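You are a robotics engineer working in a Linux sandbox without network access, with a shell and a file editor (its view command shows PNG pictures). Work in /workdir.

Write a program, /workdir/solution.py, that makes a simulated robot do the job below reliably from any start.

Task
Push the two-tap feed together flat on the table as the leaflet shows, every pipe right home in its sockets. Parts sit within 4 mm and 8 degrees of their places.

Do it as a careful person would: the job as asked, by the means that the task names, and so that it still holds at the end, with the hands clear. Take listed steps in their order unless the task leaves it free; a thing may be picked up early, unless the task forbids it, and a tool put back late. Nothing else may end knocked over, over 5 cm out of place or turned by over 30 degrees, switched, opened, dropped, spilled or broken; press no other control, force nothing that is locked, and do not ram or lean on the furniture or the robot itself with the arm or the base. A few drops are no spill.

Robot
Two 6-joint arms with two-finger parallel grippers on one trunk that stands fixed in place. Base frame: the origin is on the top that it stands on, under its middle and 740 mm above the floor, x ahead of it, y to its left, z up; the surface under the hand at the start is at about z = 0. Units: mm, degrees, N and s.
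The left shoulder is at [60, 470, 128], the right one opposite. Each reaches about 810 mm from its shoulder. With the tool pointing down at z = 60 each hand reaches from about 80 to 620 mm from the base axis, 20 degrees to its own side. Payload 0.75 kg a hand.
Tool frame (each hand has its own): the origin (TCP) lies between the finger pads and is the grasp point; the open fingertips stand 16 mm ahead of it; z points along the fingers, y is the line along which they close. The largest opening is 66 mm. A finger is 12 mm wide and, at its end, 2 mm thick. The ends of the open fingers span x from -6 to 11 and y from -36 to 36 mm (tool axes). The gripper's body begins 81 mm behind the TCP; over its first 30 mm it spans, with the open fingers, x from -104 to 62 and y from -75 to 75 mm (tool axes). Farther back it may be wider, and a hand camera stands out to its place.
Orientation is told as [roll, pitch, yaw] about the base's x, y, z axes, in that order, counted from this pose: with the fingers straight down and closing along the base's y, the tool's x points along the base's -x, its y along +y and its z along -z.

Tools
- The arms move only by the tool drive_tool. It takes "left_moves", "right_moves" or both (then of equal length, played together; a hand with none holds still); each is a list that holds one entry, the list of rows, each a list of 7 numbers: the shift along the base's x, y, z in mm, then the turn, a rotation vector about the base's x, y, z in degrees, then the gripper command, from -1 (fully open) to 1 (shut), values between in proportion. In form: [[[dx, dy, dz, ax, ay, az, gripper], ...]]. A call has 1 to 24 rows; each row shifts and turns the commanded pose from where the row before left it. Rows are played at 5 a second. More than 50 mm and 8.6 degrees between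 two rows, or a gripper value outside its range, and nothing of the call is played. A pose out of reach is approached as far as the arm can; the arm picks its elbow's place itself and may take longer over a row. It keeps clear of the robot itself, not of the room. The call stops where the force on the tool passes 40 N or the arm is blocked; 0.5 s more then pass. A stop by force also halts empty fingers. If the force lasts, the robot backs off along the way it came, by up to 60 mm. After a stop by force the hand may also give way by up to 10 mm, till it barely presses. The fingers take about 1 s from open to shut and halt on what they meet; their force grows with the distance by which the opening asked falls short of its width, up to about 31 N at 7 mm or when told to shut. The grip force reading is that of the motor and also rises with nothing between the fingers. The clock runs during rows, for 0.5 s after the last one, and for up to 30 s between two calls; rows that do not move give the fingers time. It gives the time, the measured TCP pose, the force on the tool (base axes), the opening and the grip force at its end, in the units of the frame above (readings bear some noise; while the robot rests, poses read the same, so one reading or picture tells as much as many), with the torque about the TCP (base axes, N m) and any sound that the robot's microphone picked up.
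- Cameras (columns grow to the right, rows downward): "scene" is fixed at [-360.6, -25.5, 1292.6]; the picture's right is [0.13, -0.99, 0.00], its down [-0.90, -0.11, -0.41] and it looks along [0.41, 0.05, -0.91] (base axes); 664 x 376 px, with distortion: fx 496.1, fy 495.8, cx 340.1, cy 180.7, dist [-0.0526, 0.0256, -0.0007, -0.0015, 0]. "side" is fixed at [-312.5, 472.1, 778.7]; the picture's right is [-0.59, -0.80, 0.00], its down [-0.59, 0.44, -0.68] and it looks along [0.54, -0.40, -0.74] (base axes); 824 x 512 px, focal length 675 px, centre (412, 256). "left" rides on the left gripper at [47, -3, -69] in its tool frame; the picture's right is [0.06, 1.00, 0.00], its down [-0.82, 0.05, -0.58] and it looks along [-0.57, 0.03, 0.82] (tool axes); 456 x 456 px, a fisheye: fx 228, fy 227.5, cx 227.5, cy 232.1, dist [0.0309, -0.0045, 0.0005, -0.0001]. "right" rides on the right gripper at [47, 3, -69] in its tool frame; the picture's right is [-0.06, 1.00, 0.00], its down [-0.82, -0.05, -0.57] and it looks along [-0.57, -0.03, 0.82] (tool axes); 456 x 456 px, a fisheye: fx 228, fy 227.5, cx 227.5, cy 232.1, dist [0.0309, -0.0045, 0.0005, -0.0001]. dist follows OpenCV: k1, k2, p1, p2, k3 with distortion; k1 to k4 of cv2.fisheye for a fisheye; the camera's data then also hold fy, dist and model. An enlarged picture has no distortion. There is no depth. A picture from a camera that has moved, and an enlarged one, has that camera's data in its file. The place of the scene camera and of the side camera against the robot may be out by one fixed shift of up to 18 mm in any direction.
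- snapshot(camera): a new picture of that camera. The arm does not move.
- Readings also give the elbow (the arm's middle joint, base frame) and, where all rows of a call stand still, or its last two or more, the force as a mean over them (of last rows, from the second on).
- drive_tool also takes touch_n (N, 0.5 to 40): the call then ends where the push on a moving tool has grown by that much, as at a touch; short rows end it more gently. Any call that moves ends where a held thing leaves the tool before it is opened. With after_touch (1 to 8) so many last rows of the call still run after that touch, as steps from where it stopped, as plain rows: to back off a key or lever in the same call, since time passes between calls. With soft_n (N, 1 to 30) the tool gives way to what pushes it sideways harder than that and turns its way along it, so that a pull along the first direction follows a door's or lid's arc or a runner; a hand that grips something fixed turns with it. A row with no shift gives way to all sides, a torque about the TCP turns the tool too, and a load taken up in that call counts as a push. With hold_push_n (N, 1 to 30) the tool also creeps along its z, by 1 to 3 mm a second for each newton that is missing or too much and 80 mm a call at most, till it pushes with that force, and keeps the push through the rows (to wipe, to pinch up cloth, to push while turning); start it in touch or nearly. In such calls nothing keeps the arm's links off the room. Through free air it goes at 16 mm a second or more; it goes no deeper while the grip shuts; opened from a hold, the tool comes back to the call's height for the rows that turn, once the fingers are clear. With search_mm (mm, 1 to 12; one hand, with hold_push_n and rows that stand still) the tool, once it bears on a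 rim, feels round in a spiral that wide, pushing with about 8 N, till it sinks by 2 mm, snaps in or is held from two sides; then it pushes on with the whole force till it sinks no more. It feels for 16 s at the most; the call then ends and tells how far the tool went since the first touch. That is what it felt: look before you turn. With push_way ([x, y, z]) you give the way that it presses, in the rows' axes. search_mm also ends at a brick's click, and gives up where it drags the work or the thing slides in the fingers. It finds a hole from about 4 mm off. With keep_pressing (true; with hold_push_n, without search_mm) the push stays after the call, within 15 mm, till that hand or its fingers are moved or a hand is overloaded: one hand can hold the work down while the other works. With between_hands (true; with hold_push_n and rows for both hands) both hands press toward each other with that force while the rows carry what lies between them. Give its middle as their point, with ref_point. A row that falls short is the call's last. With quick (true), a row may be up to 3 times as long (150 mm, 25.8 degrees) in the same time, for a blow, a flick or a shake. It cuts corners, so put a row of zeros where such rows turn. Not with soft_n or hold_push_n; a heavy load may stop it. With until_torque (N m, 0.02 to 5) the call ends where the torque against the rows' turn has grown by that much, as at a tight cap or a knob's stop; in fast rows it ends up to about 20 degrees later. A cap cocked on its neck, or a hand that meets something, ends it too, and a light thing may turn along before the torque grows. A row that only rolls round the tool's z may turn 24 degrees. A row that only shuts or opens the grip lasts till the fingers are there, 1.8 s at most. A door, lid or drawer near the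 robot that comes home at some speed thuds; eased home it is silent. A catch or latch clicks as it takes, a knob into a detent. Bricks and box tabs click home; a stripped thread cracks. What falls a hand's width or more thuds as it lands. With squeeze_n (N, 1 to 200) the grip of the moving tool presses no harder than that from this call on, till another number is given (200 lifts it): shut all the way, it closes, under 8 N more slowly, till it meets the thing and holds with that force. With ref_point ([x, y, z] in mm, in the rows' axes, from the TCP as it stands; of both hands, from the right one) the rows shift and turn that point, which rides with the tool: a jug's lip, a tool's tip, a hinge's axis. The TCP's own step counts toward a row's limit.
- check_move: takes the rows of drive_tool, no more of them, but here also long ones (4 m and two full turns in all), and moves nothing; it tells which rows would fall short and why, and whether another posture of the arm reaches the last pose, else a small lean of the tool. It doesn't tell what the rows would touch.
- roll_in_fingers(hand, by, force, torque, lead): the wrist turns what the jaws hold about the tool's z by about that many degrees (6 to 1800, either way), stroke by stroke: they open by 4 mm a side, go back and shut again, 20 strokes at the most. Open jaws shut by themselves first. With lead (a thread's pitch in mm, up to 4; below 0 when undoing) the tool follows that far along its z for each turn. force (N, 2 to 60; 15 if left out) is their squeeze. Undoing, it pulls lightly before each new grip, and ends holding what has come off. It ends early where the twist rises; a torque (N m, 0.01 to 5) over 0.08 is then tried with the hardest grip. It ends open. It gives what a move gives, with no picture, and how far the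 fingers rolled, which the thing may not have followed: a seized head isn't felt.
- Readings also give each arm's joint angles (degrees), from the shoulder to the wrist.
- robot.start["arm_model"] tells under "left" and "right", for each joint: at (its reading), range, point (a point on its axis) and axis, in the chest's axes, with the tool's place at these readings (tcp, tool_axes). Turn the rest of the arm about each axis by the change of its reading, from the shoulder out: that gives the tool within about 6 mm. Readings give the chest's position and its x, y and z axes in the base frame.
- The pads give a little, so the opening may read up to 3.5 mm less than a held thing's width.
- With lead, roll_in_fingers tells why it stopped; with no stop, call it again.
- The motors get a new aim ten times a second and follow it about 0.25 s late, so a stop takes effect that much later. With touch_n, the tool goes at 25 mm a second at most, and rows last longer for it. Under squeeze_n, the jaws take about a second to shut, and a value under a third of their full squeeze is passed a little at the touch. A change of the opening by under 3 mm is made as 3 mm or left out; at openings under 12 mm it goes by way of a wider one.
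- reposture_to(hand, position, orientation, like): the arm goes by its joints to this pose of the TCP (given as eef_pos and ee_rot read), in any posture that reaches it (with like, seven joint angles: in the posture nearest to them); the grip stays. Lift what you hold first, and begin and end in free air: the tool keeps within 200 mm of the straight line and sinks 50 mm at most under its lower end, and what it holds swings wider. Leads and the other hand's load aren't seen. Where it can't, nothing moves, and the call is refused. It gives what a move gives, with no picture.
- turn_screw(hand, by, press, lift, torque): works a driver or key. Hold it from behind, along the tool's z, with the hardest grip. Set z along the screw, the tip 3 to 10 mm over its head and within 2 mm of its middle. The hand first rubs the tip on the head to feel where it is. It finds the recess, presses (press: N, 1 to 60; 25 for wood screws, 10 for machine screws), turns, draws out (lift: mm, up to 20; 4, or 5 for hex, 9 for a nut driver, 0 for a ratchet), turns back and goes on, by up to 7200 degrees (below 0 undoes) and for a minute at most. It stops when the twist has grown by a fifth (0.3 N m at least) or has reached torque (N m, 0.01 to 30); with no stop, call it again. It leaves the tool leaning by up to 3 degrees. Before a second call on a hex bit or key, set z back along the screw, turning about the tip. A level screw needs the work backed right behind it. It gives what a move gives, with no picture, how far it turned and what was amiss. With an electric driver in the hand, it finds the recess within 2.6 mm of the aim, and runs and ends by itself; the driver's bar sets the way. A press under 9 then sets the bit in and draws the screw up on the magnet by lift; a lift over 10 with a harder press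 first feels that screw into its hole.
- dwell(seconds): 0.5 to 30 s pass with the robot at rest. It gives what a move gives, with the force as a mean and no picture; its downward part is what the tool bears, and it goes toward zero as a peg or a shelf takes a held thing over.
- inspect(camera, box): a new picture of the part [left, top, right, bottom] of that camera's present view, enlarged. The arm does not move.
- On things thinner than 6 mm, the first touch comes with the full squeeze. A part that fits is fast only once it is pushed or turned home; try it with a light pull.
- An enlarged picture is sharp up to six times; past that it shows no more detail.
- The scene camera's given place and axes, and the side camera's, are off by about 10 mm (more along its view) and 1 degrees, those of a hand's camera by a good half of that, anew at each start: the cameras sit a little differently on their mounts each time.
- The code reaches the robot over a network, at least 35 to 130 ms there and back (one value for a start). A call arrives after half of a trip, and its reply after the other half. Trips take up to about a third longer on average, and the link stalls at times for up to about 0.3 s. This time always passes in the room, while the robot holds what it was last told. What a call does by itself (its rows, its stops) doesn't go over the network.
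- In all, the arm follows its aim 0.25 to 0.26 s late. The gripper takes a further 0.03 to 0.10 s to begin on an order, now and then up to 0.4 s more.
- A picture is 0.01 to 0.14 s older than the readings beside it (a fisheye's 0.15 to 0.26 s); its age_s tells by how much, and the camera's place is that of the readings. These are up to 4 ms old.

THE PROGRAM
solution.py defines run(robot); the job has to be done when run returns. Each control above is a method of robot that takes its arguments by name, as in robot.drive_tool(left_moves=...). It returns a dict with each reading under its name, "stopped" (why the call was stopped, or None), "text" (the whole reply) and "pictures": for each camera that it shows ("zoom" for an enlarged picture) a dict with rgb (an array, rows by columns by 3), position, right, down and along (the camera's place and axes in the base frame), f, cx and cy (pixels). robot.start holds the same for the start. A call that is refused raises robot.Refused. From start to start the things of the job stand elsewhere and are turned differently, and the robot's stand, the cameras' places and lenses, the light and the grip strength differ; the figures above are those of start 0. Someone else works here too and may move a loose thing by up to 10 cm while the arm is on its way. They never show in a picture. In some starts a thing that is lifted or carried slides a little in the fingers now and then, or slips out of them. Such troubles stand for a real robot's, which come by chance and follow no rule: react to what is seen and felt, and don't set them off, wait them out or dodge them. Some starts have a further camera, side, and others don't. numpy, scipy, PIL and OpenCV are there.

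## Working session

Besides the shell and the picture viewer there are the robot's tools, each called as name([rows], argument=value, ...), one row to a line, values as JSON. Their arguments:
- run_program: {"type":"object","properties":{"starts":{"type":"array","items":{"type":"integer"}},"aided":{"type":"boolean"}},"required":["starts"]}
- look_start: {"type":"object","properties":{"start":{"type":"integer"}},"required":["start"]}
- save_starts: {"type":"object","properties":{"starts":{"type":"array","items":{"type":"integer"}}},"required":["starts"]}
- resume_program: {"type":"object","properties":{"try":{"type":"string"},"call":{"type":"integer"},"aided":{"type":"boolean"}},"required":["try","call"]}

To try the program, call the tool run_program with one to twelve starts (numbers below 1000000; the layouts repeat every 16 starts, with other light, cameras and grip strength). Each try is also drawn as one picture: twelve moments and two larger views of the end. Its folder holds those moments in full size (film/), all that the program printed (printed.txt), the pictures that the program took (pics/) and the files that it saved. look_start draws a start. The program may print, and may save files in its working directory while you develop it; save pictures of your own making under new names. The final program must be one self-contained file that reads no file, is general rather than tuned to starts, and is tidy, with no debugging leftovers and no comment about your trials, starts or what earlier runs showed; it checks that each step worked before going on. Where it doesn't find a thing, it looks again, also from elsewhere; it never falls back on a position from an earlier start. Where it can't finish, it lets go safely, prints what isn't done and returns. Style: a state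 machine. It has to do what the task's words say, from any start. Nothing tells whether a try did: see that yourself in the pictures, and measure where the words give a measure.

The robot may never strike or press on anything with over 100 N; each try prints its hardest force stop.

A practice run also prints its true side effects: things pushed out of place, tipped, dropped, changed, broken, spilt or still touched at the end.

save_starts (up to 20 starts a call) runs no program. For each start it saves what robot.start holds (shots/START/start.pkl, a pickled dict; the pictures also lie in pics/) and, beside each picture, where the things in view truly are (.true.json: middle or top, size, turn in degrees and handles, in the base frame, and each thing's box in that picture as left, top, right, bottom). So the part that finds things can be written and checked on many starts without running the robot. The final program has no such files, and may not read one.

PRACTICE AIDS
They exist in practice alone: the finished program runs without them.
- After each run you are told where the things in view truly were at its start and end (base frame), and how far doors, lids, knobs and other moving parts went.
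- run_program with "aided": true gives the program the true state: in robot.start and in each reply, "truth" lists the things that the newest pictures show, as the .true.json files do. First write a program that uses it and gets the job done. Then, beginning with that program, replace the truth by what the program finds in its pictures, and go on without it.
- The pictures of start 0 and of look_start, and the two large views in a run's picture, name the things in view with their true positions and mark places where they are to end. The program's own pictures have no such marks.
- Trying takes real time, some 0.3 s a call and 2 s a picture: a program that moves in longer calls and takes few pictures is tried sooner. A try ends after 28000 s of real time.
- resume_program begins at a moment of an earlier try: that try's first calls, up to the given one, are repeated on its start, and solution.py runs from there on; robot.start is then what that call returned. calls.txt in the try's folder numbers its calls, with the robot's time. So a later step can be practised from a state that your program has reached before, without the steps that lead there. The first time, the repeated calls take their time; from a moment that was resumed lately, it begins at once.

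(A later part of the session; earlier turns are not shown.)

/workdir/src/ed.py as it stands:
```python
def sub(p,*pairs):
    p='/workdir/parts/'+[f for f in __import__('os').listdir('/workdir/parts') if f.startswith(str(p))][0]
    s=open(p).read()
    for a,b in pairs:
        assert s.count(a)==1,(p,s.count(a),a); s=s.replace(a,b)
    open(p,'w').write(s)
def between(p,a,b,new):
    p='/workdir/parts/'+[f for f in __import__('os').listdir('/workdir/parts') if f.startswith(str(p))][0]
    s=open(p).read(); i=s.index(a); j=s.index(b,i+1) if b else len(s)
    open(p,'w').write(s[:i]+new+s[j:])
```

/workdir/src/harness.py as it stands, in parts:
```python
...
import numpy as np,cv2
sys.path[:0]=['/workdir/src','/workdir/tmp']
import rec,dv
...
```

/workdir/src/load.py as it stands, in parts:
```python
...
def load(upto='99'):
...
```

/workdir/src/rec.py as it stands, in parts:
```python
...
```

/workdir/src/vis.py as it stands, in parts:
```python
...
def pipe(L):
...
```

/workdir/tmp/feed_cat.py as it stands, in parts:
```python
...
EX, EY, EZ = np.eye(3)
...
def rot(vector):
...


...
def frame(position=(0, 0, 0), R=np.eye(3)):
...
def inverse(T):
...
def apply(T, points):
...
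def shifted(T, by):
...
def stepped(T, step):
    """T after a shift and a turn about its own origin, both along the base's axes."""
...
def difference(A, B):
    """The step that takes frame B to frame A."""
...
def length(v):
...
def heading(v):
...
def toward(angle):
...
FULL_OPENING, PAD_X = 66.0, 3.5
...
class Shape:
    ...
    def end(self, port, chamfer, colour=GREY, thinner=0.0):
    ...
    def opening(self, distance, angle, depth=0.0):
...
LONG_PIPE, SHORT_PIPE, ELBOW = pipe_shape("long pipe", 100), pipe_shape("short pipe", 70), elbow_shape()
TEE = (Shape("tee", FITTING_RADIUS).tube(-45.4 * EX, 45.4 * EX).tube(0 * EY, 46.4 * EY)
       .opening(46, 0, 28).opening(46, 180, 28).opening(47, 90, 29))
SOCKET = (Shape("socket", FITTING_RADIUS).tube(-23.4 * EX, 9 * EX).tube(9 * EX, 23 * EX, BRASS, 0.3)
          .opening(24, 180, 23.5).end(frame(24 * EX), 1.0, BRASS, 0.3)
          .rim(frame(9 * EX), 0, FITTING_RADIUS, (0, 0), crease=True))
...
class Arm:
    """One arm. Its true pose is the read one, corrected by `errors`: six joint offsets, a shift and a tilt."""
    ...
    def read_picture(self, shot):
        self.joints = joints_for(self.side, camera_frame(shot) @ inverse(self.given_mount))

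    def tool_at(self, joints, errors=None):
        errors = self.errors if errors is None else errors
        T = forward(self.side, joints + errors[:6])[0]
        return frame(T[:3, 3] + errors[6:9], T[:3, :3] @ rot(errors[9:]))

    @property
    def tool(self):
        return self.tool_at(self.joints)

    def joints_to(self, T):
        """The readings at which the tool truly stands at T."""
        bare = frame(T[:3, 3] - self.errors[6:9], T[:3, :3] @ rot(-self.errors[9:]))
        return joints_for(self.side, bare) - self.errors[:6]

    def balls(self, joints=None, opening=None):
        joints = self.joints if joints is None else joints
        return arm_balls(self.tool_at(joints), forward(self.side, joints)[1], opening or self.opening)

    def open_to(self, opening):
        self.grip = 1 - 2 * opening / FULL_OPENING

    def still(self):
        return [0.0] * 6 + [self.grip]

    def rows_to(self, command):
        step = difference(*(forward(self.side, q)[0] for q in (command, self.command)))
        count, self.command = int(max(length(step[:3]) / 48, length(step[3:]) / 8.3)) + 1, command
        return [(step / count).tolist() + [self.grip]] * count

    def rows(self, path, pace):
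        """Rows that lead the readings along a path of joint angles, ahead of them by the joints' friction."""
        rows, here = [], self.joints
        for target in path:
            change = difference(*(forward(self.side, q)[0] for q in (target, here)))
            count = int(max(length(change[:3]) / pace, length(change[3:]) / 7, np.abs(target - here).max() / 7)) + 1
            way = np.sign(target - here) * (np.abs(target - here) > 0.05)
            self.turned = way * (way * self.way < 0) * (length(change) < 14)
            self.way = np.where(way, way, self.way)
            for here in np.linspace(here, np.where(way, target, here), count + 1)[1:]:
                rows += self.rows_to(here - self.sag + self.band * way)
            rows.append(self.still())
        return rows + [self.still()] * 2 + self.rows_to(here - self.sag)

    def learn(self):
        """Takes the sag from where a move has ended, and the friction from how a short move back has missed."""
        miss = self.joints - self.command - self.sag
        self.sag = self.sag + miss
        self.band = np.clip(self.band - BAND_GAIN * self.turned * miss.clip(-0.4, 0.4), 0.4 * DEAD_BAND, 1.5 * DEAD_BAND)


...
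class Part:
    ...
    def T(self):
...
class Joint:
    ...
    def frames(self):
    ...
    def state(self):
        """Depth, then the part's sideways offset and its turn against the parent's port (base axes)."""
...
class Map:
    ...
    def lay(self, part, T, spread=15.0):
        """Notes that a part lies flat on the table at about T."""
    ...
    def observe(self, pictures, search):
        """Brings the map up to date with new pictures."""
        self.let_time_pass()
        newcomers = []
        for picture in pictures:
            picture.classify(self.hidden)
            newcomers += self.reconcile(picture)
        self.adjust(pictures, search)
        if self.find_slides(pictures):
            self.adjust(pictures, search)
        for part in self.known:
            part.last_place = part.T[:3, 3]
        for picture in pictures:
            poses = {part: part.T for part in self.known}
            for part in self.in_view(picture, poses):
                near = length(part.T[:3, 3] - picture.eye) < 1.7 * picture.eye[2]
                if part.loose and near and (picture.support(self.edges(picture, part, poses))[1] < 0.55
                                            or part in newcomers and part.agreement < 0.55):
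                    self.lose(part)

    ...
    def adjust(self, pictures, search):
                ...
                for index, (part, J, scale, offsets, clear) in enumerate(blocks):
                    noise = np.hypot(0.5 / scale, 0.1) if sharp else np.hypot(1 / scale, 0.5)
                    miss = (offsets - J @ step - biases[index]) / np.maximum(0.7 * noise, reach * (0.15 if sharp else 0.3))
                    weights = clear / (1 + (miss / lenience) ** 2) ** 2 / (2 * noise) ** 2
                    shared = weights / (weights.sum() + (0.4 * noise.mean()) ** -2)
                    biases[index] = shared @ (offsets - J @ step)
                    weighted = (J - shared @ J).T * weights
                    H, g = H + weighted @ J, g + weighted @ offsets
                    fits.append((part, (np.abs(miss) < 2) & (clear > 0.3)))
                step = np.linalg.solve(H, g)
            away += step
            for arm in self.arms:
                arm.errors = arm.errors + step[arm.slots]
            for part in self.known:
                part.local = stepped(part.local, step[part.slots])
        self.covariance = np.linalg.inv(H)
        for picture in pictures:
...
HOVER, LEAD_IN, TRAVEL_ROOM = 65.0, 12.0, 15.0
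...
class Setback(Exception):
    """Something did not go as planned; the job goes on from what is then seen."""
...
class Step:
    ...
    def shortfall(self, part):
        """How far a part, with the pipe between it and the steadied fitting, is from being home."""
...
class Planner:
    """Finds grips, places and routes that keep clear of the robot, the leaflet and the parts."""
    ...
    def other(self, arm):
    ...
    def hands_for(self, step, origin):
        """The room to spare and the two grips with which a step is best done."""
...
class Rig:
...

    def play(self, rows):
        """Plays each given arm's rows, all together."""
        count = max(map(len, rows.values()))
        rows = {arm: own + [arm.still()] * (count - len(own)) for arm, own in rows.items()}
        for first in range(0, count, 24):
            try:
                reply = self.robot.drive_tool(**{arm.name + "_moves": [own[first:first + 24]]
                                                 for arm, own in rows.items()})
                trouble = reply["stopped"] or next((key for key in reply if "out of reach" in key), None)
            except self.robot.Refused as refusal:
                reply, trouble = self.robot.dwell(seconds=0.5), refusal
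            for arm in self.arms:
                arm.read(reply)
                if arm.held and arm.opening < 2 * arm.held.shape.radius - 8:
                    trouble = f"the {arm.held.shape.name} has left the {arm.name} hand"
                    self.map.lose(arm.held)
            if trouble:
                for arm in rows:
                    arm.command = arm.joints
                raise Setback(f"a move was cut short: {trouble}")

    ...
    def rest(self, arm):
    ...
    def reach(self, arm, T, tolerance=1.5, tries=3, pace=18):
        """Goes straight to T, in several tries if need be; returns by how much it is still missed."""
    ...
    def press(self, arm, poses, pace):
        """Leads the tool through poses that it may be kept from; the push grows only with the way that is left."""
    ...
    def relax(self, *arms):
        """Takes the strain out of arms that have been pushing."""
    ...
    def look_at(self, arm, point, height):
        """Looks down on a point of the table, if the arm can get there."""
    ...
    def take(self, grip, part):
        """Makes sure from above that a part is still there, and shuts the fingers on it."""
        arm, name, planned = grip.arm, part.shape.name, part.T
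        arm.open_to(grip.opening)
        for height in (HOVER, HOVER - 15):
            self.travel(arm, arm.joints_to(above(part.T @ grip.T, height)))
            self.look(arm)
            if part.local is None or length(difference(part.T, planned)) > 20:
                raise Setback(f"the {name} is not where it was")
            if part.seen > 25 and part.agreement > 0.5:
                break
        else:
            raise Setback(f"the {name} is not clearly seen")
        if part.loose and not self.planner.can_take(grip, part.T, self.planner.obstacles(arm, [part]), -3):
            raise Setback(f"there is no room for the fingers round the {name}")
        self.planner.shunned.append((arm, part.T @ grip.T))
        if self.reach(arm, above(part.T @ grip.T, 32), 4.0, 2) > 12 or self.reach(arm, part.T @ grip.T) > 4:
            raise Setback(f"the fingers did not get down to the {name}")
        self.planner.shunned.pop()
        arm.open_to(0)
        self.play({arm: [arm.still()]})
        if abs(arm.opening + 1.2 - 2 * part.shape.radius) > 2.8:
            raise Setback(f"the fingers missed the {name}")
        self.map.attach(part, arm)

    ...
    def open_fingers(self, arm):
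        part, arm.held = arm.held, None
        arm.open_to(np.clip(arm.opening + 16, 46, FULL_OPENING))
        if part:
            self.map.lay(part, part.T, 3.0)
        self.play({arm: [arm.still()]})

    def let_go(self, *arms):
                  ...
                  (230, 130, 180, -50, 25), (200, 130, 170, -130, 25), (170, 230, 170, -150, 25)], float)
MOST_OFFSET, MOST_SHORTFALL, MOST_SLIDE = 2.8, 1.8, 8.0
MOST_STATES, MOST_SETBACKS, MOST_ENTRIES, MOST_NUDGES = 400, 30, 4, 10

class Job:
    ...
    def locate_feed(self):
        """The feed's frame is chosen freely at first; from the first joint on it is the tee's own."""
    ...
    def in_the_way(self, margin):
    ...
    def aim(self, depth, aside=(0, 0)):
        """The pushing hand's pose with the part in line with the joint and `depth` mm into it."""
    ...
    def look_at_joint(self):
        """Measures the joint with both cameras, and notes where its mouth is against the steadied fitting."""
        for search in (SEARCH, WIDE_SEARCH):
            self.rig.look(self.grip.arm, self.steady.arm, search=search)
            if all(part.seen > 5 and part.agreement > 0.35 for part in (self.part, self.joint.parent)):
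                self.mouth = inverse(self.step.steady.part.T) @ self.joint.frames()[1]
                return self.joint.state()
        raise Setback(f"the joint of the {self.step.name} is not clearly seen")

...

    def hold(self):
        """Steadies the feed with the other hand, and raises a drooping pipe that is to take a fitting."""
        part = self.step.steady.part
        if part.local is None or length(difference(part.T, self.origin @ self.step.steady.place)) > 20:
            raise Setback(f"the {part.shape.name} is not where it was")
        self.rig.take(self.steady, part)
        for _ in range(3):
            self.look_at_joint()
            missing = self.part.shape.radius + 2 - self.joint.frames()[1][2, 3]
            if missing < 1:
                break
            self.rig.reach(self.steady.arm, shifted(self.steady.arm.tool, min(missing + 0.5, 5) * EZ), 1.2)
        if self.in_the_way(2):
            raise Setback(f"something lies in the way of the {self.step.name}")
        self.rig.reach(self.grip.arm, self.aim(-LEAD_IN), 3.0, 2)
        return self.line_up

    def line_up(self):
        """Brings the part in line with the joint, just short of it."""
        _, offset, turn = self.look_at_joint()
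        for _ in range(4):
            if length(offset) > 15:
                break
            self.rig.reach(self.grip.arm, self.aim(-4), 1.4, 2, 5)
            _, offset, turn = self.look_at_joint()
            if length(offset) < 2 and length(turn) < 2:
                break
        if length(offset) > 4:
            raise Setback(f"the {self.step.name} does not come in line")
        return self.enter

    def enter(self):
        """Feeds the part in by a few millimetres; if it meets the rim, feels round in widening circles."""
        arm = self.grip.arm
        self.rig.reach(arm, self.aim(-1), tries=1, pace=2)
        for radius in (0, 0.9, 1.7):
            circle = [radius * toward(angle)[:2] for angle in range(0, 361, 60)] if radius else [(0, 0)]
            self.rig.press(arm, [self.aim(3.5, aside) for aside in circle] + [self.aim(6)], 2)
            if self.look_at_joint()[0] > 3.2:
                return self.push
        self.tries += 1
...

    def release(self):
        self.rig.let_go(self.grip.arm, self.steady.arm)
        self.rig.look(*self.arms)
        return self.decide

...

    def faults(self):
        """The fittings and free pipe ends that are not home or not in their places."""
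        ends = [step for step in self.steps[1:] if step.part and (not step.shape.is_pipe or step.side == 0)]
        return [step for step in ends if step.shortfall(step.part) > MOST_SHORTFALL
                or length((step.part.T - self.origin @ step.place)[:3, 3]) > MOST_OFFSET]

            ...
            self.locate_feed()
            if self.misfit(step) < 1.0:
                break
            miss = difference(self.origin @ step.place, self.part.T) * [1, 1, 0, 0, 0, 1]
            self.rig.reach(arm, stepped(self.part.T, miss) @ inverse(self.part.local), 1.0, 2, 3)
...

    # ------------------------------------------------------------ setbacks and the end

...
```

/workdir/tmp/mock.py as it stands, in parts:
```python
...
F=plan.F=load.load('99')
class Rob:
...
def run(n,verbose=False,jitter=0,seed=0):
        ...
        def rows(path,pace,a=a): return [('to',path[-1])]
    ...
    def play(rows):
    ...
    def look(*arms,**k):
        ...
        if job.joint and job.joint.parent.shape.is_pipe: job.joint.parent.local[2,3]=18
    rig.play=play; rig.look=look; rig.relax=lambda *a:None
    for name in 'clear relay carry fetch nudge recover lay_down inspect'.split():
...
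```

View /workdir/tmp/m.png

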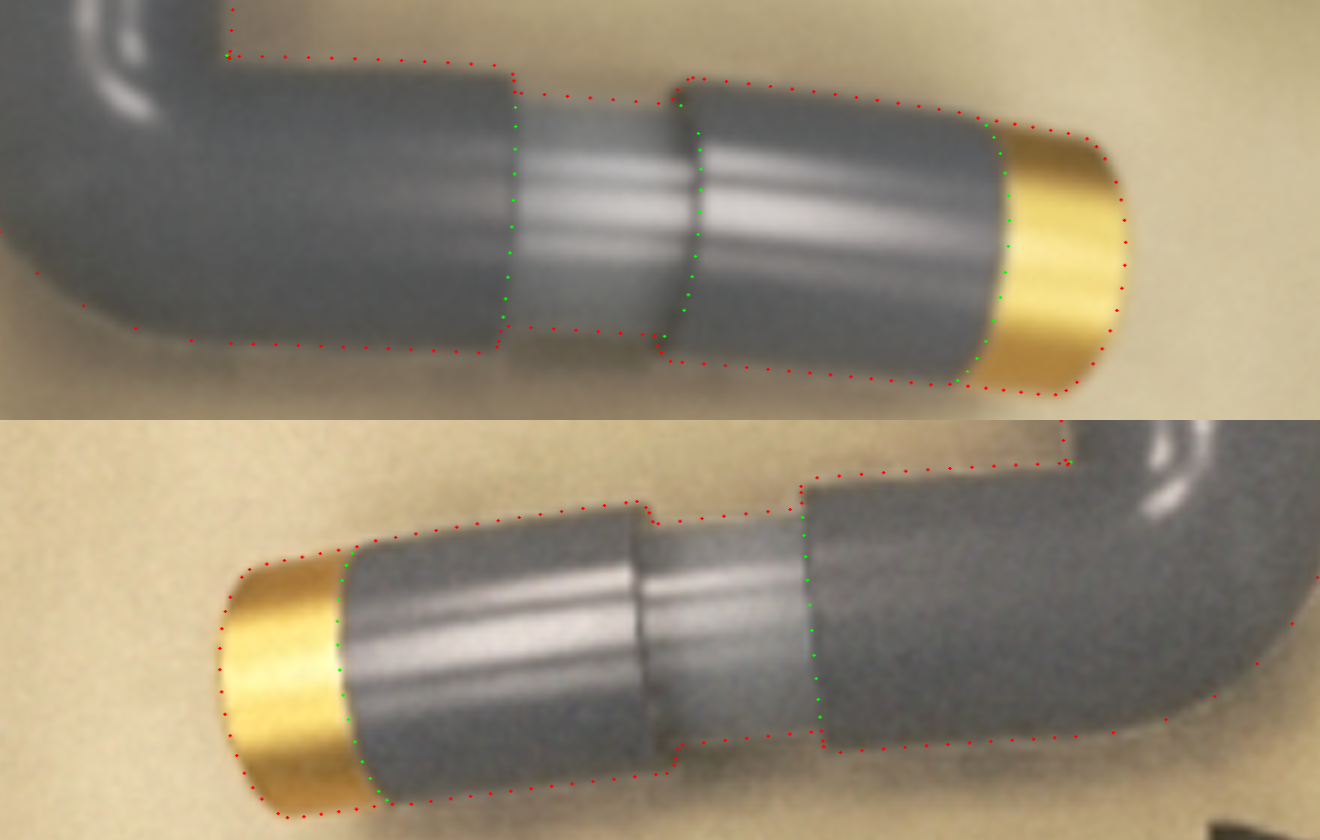

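```bash
cd /workdir; cat > tmp/e8.py <<'E'
import sys; sys.path.insert(0,'src')
from ed import *
sub(30,(".opening(24, 180, 23.5)",".opening(24, 180, 22.8)"))
sub(60,("(clear > 0.3)))","(clear > 0.15)))"),("part in newcomers and part.agreement < 0.55","part in newcomers and part.agreement < 0.4"))
sub(80,("if part.seen > 25 and part.agreement > 0.5:","if part.seen > 15 and part.agreement > 0.3:"),
("    def play(self, rows):","    def play(self, rows, **options):"),
("""                reply = self.robot.drive_tool(**{arm.name + "_moves": [own[first:first + 24]]
                                                 for arm, own in rows.items()})
""","""                reply = self.robot.drive_tool(**options, **{arm.name + "_moves": [own[first:first + 24]]
                                                            for arm, own in rows.items()})
"""),
("""        part, arm.held = arm.held, None
        arm.open_to(np.clip(arm.opening + 16, 46, FULL_OPENING))
        if part:
            self.map.lay(part, part.T, 3.0)
        self.play({arm: [arm.still()]})
""","""        \"\"\"Eases the grip on a fitted part first, so that a push that is left does not flick it out of its joint.\"\"\"
        if arm.held and arm.held.fitted:
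            for squeeze in (4, 1):
                self.play({arm: [arm.still()]}, squeeze_n=squeeze)
        part, arm.held = arm.held, None
        arm.open_to(np.clip(arm.opening + 16, 46, FULL_OPENING))
        if part:
            self.map.lay(part, part.T, 3.0)
        self.play({arm: [arm.still()]}, squeeze_n=200)
"""))
sub(90,("part.seen > 5 and part.agreement > 0.35","part.seen > 4 and part.agreement > 0.2"),
("MOST_OFFSET, MOST_SHORTFALL, MOST_SLIDE = 2.8, 1.8, 8.0","WIGGLE = [0.8 * toward(angle)[:2] for angle in range(0, 360, 90)]\nMOST_OFFSET, MOST_SHORTFALL, MOST_SLIDE = 3.5, 2.6, 8.0"),
("MOST_NUDGES = 400, 30, 4, 10","MOST_NUDGES = 400, 30, 3, 14"))
between(90,"    def hold(self)","    def release(self)",'''    def hold(self):
        """Steadies the feed with the other hand, and lowers the part before its joint."""
        part = self.step.steady.part
        if part.local is None or length(difference(part.T, self.origin @ self.step.steady.place)) > 20:
            raise Setback(f"the {part.shape.name} is not where it was")
        self.rig.take(self.steady, part)
        self.raise_mouth()
        if self.in_the_way(2):
            raise Setback(f"something lies in the way of the {self.step.name}")
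        self.rig.reach(self.grip.arm, self.aim(-LEAD_IN), 3.0, 2)
        return self.line_up

    def raise_mouth(self):
        """Lifts and tips the steadied fitting till a pipe's end is high enough for a fitting to go over it."""
        arm, height = self.steady.arm, 15 if self.part.shape.is_pipe else 21
        for _ in range(3):
            self.look_at_joint()
            port = self.joint.frames()[1]
            missing = min(height - port[2, 3], 7)
            if missing < 1.2:
                break
            tip = np.degrees(0.6 * missing / max((port - arm.tool)[:3, 3] @ port[:3, 0], 60))
            self.rig.reach(arm, stepped(arm.tool, np.r_[0.4 * missing * EZ, tip * np.cross(port[:3, 0], EZ)]), 1.2, 2)

    def line_up(self):
        """Brings the part in line with the joint, just short of it."""
        _, offset, turn = self.look_at_joint()
        for _ in range(4):
            if length(offset) > 15:
                break
            self.rig.reach(self.grip.arm, self.aim(-4), 1.4, 2, 5)
            _, offset, turn = self.look_at_joint()
            if length(offset) < 2.5 and length(turn) < 2:
                break
        if length(offset) > 5:
            raise Setback(f"the {self.step.name} does not come in line")
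        return self.enter

    def enter(self):
        """Wiggles the part in by a few millimetres. Heights are hard to see from above, so several are tried."""
        arm = self.grip.arm
        for height in (0, 0, -2, 2, -3.5):
            aside = np.array([0, height])
            self.rig.reach(arm, self.aim(-1.5, aside), 1.2, 2, 2)
            self.rig.press(arm, [self.aim(3.5, aside + wiggle) for wiggle in [0, *WIGGLE]] + [self.aim(6.5, aside)], 2)
            if self.look_at_joint()[0] > 3.2:
                return self.push
        self.tries += 1
        if self.tries == MOST_ENTRIES:
            raise Setback(f"the {self.step.name} does not go on")
        self.rig.reach(arm, self.aim(-8), 2.0, 2, 5)
        self.raise_mouth()
        return self.line_up

    def push(self):
        """Pushes the part home, and harder each time that the pictures show it short."""
        arm, step = self.grip.arm, self.step
        for beyond in (3.5, 4.5, 6):
            home = self.joint.state()[0] + step.shortfall(self.part)
            if step.shortfall(self.part) > 10:
                self.rig.reach(arm, self.aim(home - 7), tries=1, pace=5)
            self.rig.press(arm, [self.aim(home + beyond)], 3)
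            self.rig.relax(arm, self.steady.arm)
            self.look_at_joint()
            if step.shortfall(self.part) < 1.0:
                break
        if step.shortfall(self.part) > 4:
            raise Setback(f"the {step.name} does not go home")
        step.part, self.part.fitted, self.joint.parent.fitted = self.part, True, True
        self.map.joints.append(self.joint)
        return self.release

''')
between(90,"    def faults(self)","    # ------------------------------------------------------------ setbacks",'''    @property
    def ends(self):
        """The steps whose parts can be seen whole: the fittings and the branch pipe."""
        return [step for step in self.steps if step.part and (not step.shape.is_pipe or step.side == 0)]

    def faults(self, margin=0.0):
        """The parts that are not home, or not in their places against the tee."""
        return [step for step in self.ends[1:] if step.shortfall(step.part) > MOST_SHORTFALL - margin
                or length((step.part.T - self.origin @ step.place)[:2, 3]) > MOST_OFFSET - margin]

    def correction(self, step):
        """The shift and turn that bring a part to its place in the frame that suits the whole feed best."""
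        places, spots = np.array([(end.place[:3, 3], end.part.T[:3, 3]) for end in self.ends]).transpose(1, 0, 2)
        a, b = places - places.mean(0), spots - spots.mean(0)
        R = rot(heading((np.sum(a * b), np.cross(a, b)[:, 2].sum())) * EZ)
        best = frame(spots.mean(0) - R @ places.mean(0), R)
        if step.parent and step.shortfall(step.part) > 1.2:
            axis = (best @ step.place @ step.shape.ports[step.port])[:3, 0]
            best = shifted(best, axis * (step.shortfall(step.part) - (best @ step.place - step.part.T)[:3, 3] @ axis))
        return difference(best @ step.place, step.part.T) * [1, 1, 0, 0, 0, 1]

    def misfit(self, step):
        """How far a part is from its place, its turn counted by what it does to the parts beyond."""
        miss = self.correction(step)
        return length(miss[:2]) + {TEE: 130, ELBOW: 25}.get(step.shape, 0) * np.radians(abs(miss[5]))

    def inspect(self):
        """Measures the whole feed, and chooses a part to nudge if anything is amiss."""
        for arm in self.arms:
            for x, y in ((115, -45), (30, 15)):
                self.rig.look_at(arm, apply(self.origin, (-x * arm.side, y, 0)), 90)
        self.locate_feed()
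        self.checked = True
        if not self.faults(0.8 * (1 - self.nudges / MOST_NUDGES)) or self.nudges == MOST_NUDGES:
            return None
        self.step = max(self.ends, key=self.misfit)
        return self.nudge

    def nudge(self):
        """Takes hold of a fitted part and moves it to its place."""
        self.nudges, self.checked, step = self.nudges + 1, False, self.step
        _, pushing, steady = self.planner.hands_for(step if step.parent else self.steps[-1], self.origin)
        self.part, self.grip = step.part, pushing if step.parent else steady
        arm = self.grip.arm
        self.rig.rest(self.planner.other(arm))
        self.rig.take(self.grip, self.part)
        for _ in range(3):
            self.rig.look(arm)
            if self.misfit(step) < 1.2:
                break
            self.rig.reach(arm, stepped(self.part.T, self.correction(step)) @ inverse(self.part.local), tries=1, pace=3)
        self.rig.let_go(arm)
        return self.decide

''')
E
python tmp/e8.py; OMP_NUM_THREADS=1 python tmp/mock.py q 0 0 2>&1 | tail -5
cat > solution.py <<'E'
import sys; sys.path.insert(0,'/workdir/src')
import harness
def patch(F,R):
    init=F.Arm.__getattribute__
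    F.Arm.band=F.DEAD_BAND; F.Arm.way=F.Arm.turned=F.np.zeros(6); F.Planner.shunned=[]
def run(robot): harness.run(robot,verbose=2,resume=('/workdir/runs/018_start0',653),patch=patch)
E
sed -i 's/rig.play=play/rig.play=lambda rows,**k:play(rows)/' tmp/mock.py;  OMP_NUM_THREADS=1 python tmp/mock.py q 0 0 2>&1 | tail -5; sed -n 652,656p runs/018_start0/calls.txt | cut -c1-100
```

```text
    ~~~~~~~~~~~~~~~~~^^^^^
  File "/workdir/tmp/feed_cat.py", line 1270, in open_fingers
    self.play({arm: [arm.still()]}, squeeze_n=200)
    ~~~~~~~~~^^^^^^^^^^^^^^^^^^^^^^^^^^^^^^^^^^^^^
TypeError: run.<locals>.play() got an unexpected keyword argument 'squeeze_n'
0 X0 150 carries 5 j2max 55 6s ['The feed is together.']
652 971.6 s snapshot
653 971.7 s snapshot
654 973.1 s drive_tool
655 974.0 s drive_tool
656 976.2 s drive_tool
```

resume_program(try="018_start0", call=653, aided=true)

```text
start 0: the program ran to its end; ended at 1232 s after 164 calls; force stops 0; side effects: none; picture: runs/020_start0/film.png
truly, at the start (base frame, mm): feed tee middle [64.0, 223.0, 16.0], turned -48.0 degrees; long pipe middle [350.0, 149.0, 13.0], turned -107.0 degrees; feed elbow middle [363.0, 329.0, 16.0], turned -63.0 degrees; short pipe middle [262.0, -229.0, 13.0], turned -74.0 degrees; brass-ended socket middle [248.0, -142.0, 16.0], turned -98.0 degrees; long pipe middle [233.0, 259.0, 13.0], turned -115.0 degrees; feed elbow middle [299.0, 60.0, 16.0], turned 11.0 degrees; short pipe middle [363.0, -237.0, 13.0], turned -126.0 degrees; brass-ended socket middle [107.0, -290.0, 16.0], turned -109.0 degrees; short pipe middle [164.0, -86.0, 13.0], turned -172.0 degrees; folding rule middle [538.0, 420.0, 17.0], turned -78.0 degrees; two-tap feed leaflet middle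 [535.0, 70.0, 133.0], turned -91.0 degrees
truly, at the end (base frame, mm): feed tee middle [182.0, 6.0, 16.0], turned -87.0 degrees; long pipe middle [170.0, -63.0, 16.0], turned -177.0 degrees; feed elbow middle [145.0, 126.0, 16.0], turned -178.0 degrees; short pipe middle [221.0, 8.0, 16.0], turned -87.0 degrees; brass-ended socket middle [72.0, 138.0, 16.0], turned 92.0 degrees; long pipe middle [163.0, 73.0, 16.0], turned 2.0 degrees; feed elbow middle [158.0, -116.0, 16.0], turned 92.0 degrees; short pipe middle [120.0, -133.0, 16.0], turned 91.0 degrees; brass-ended socket middle [85.0, -134.0, 16.0], turned 92.0 degrees; short pipe middle [107.0, 140.0, 16.0], turned -167.0 degrees; folding rule middle [538.0, 420.0, 17.0], turned -78.0 degrees; duct tape middle [538.0, -550.0, 24.0], turned -90.0 degrees; two-tap feed leaflet middle [535.0, 70.0, 133.0], turned -91.0 degrees
The feed is together.
END 300s calls 815 setbacks 15 nudges 2 known 10 tee [169.    2.6] -87.2  le 1.2(-1.2,0.9,-0.6) re 0.4(0.4,0.7,-0.2) ls 0.4(-2.3,0.5,-0.7) rs 0.8(-0.5,-0.0,-0.7) bp 1.4(0.2,1.4,-0.1)
TRUE tee-frame max 1.9 best-fit max 1.3 z (16.0, 16.0) | lp(0.1,0.0) lp(0.3,-0.1) el(-1.3,0.3) el(0.1,0.6) sp(-1.7,0.6) sp(-0.4,-0.7) sp(0.0,1.6) so(-1.6,1.1) so(-1.3,-0.2)
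```

```bash
cd /workdir
grep "DECIDE\|NUDGE" runs/020_start0/log.txt | sed 's/  */ /g' | cut -c1-200; python tmp/insp.py 020_start0 | cut -c1-45; python - <<'E'
import pickle,numpy as np
np.set_printoptions(precision=1,suppress=True,linewidth=200)
start,log=pickle.load(open('runs/020_start0/rec.pkl','rb'))
for k in range(653,661):
    name,kw,r=log[k]
    if name=='drive_tool': print(k+1,r['t'],[a[0] for a in kw],*[(np.array(r[a+'_eef_pos']),r[a+'_grip_width'],r[a+'_grip_force']) for a in('left','right')],[t['centre'] for t in r.get('truth') or [] if 'socket' in t['name']][1:])
E
```

```text
[662] DECIDE right socket socket right (16s) tee [173.2 -0.8] -87.2 le 1.4(-1.4,0.1,-0.6) re 1.7(1.7,-0.6,-0.8) ls 2.3(-3.1,-2.1,-1.2) rs 13.3(-1.0,-13.9,-2.4)
[678] DECIDE branch pipe short pipe right (34s) tee [172.9 -0.9] -87.6 le 1.6(-1.6,0.3,-0.3) re 1.3(1.3,0.3,-0.6) ls 2.4(-2.4,-2.1,-0.5) rs 13.1(-0.8,-12.7,-1.7)
[746] DECIDE branch pipe short pipe left (202s) tee [168.6 2.1] -87.1 le 0.8(-0.8,1.7,-1.3) re 3.2(3.2,1.6,0.5) ls -0.2(-2.6,1.9,-1.2) rs 6.0(3.5,-4.4,-0.0) bp 1.1(-0.0,1.1,-0.0)
[757] NUDGE right socket short pipe left (213s) tee [168.7 2.1] -87.0 le 1.0(-1.0,1.7,-1.1) re 3.2(3.2,1.6,0.1) ls 0.2(-3.0,1.5,-1.3) rs 12.1(2.8,-10.5,-0.5) bp 1.6(0.1,1.6,0.0)
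[774] DECIDE right socket socket right (246s) tee [169. 4.8] -87.1 le -0.0(0.0,0.3,-0.2) re 2.7(2.7,-0.1,-0.7) ls 0.7(-0.4,-0.4,-0.3) rs 0.7(1.0,-0.8,-0.2) bp 0.2(0.0,0.2,-0.0)
[787] NUDGE branch pipe socket right (261s) tee [169.2 2.7] -86.8 le 0.7(-0.7,1.3,-1.0) re 0.3(0.3,-0.1,-0.7) ls 0.6(-2.7,0.7,-1.4) rs 1.1(-1.2,-1.2,-0.9) bp 1.8(0.1,1.8,-0.0)
[802] DECIDE branch pipe short pipe left (289s) tee [169. 3.3] -87.2 le 0.2(-0.2,1.2,-0.5) re 0.8(0.8,0.5,-0.2) ls 1.2(-1.2,-0.0,-0.8) rs 0.8(0.2,-0.3,-0.4) bp 1.3(0.9,1.3,0.2)
757 tee-frame max 10.6 best-fit max 9 shape e
787 tee-frame max 1.9 best-fit max 1. shape e
812 tee-frame max 1.9 best-fit max 1. shape e
654 972.7 ['s', 'r'] (array([ 169.5, -101.5,   23.1]), 31.0, 31.7) (array([  89. , -146.4,   25.8]), 31.9, 4.5) [[86.0, -137.0, 21.0]]
655 974.0 ['s', 'r'] (array([ 169.6, -101.6,   23.3]), 31.0, 31.1) (array([  89. , -146.5,   25.8]), 31.9, 2.7) [[86.0, -137.0, 21.0]]
656 975.1 ['s', 'r'] (array([ 171. , -101.1,   23.5]), 31.0, 31.5) (array([  89. , -146.5,   25.8]), 48.0, 0.2) [[74.0, -137.0, 18.0]]
657 975.9 ['s', 'l'] (array([ 170.9, -102.2,   23.9]), 31.7, 5.5) (array([  89. , -146.5,   25.9]), 48.0, 0.0) [[74.0, -138.0, 18.0]]
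658 976.6 ['s', 'l'] (array([ 170.7, -101.8,   23.4]), 31.7, 3.0) (array([  89. , -146.6,   25.9]), 48.0, 0.1) [[74.0, -138.0, 18.0]]
659 977.6 ['s', 'l'] (array([ 170.5, -101.8,   23.5]), 47.8, 0.0) (array([  89. , -146.6,   26. ]), 48.0, 0.1) [[75.0, -138.0, 16.0]]
660 979.8 ['r', 'l'] (array([170.7, -74.1,  84.2]), 47.8, 0.1) (array([  63.2, -146.4,   85.2]), 48.0, 0.1) [[75.0, -138.0, 16.0]]
```

```bash
cd /workdir && wc -l parts/*.py && cat solution.py && cat tmp/stub_solution.py
```

```text
   82 parts/10_geometry.py
   54 parts/20_kinematics.py
  104 parts/30_shapes.py
  307 parts/40_pictures.py
   77 parts/50_arm.py
  291 parts/60_map.py
  235 parts/70_planning.py
  147 parts/80_rig.py
  374 parts/90_job.py
 1671 total
import sys; sys.path.insert(0,'/workdir/src')
import harness
def patch(F,R):
    init=F.Arm.__getattribute__
    F.Arm.band=F.DEAD_BAND; F.Arm.way=F.Arm.turned=F.np.zeros(6); F.Planner.shunned=[]
def run(robot): harness.run(robot,verbose=2,resume=('/workdir/runs/018_start0',653),patch=patch)
import sys; sys.path.insert(0,'/workdir/src')
import harness
def run(robot): harness.run(robot,verbose=2)
```

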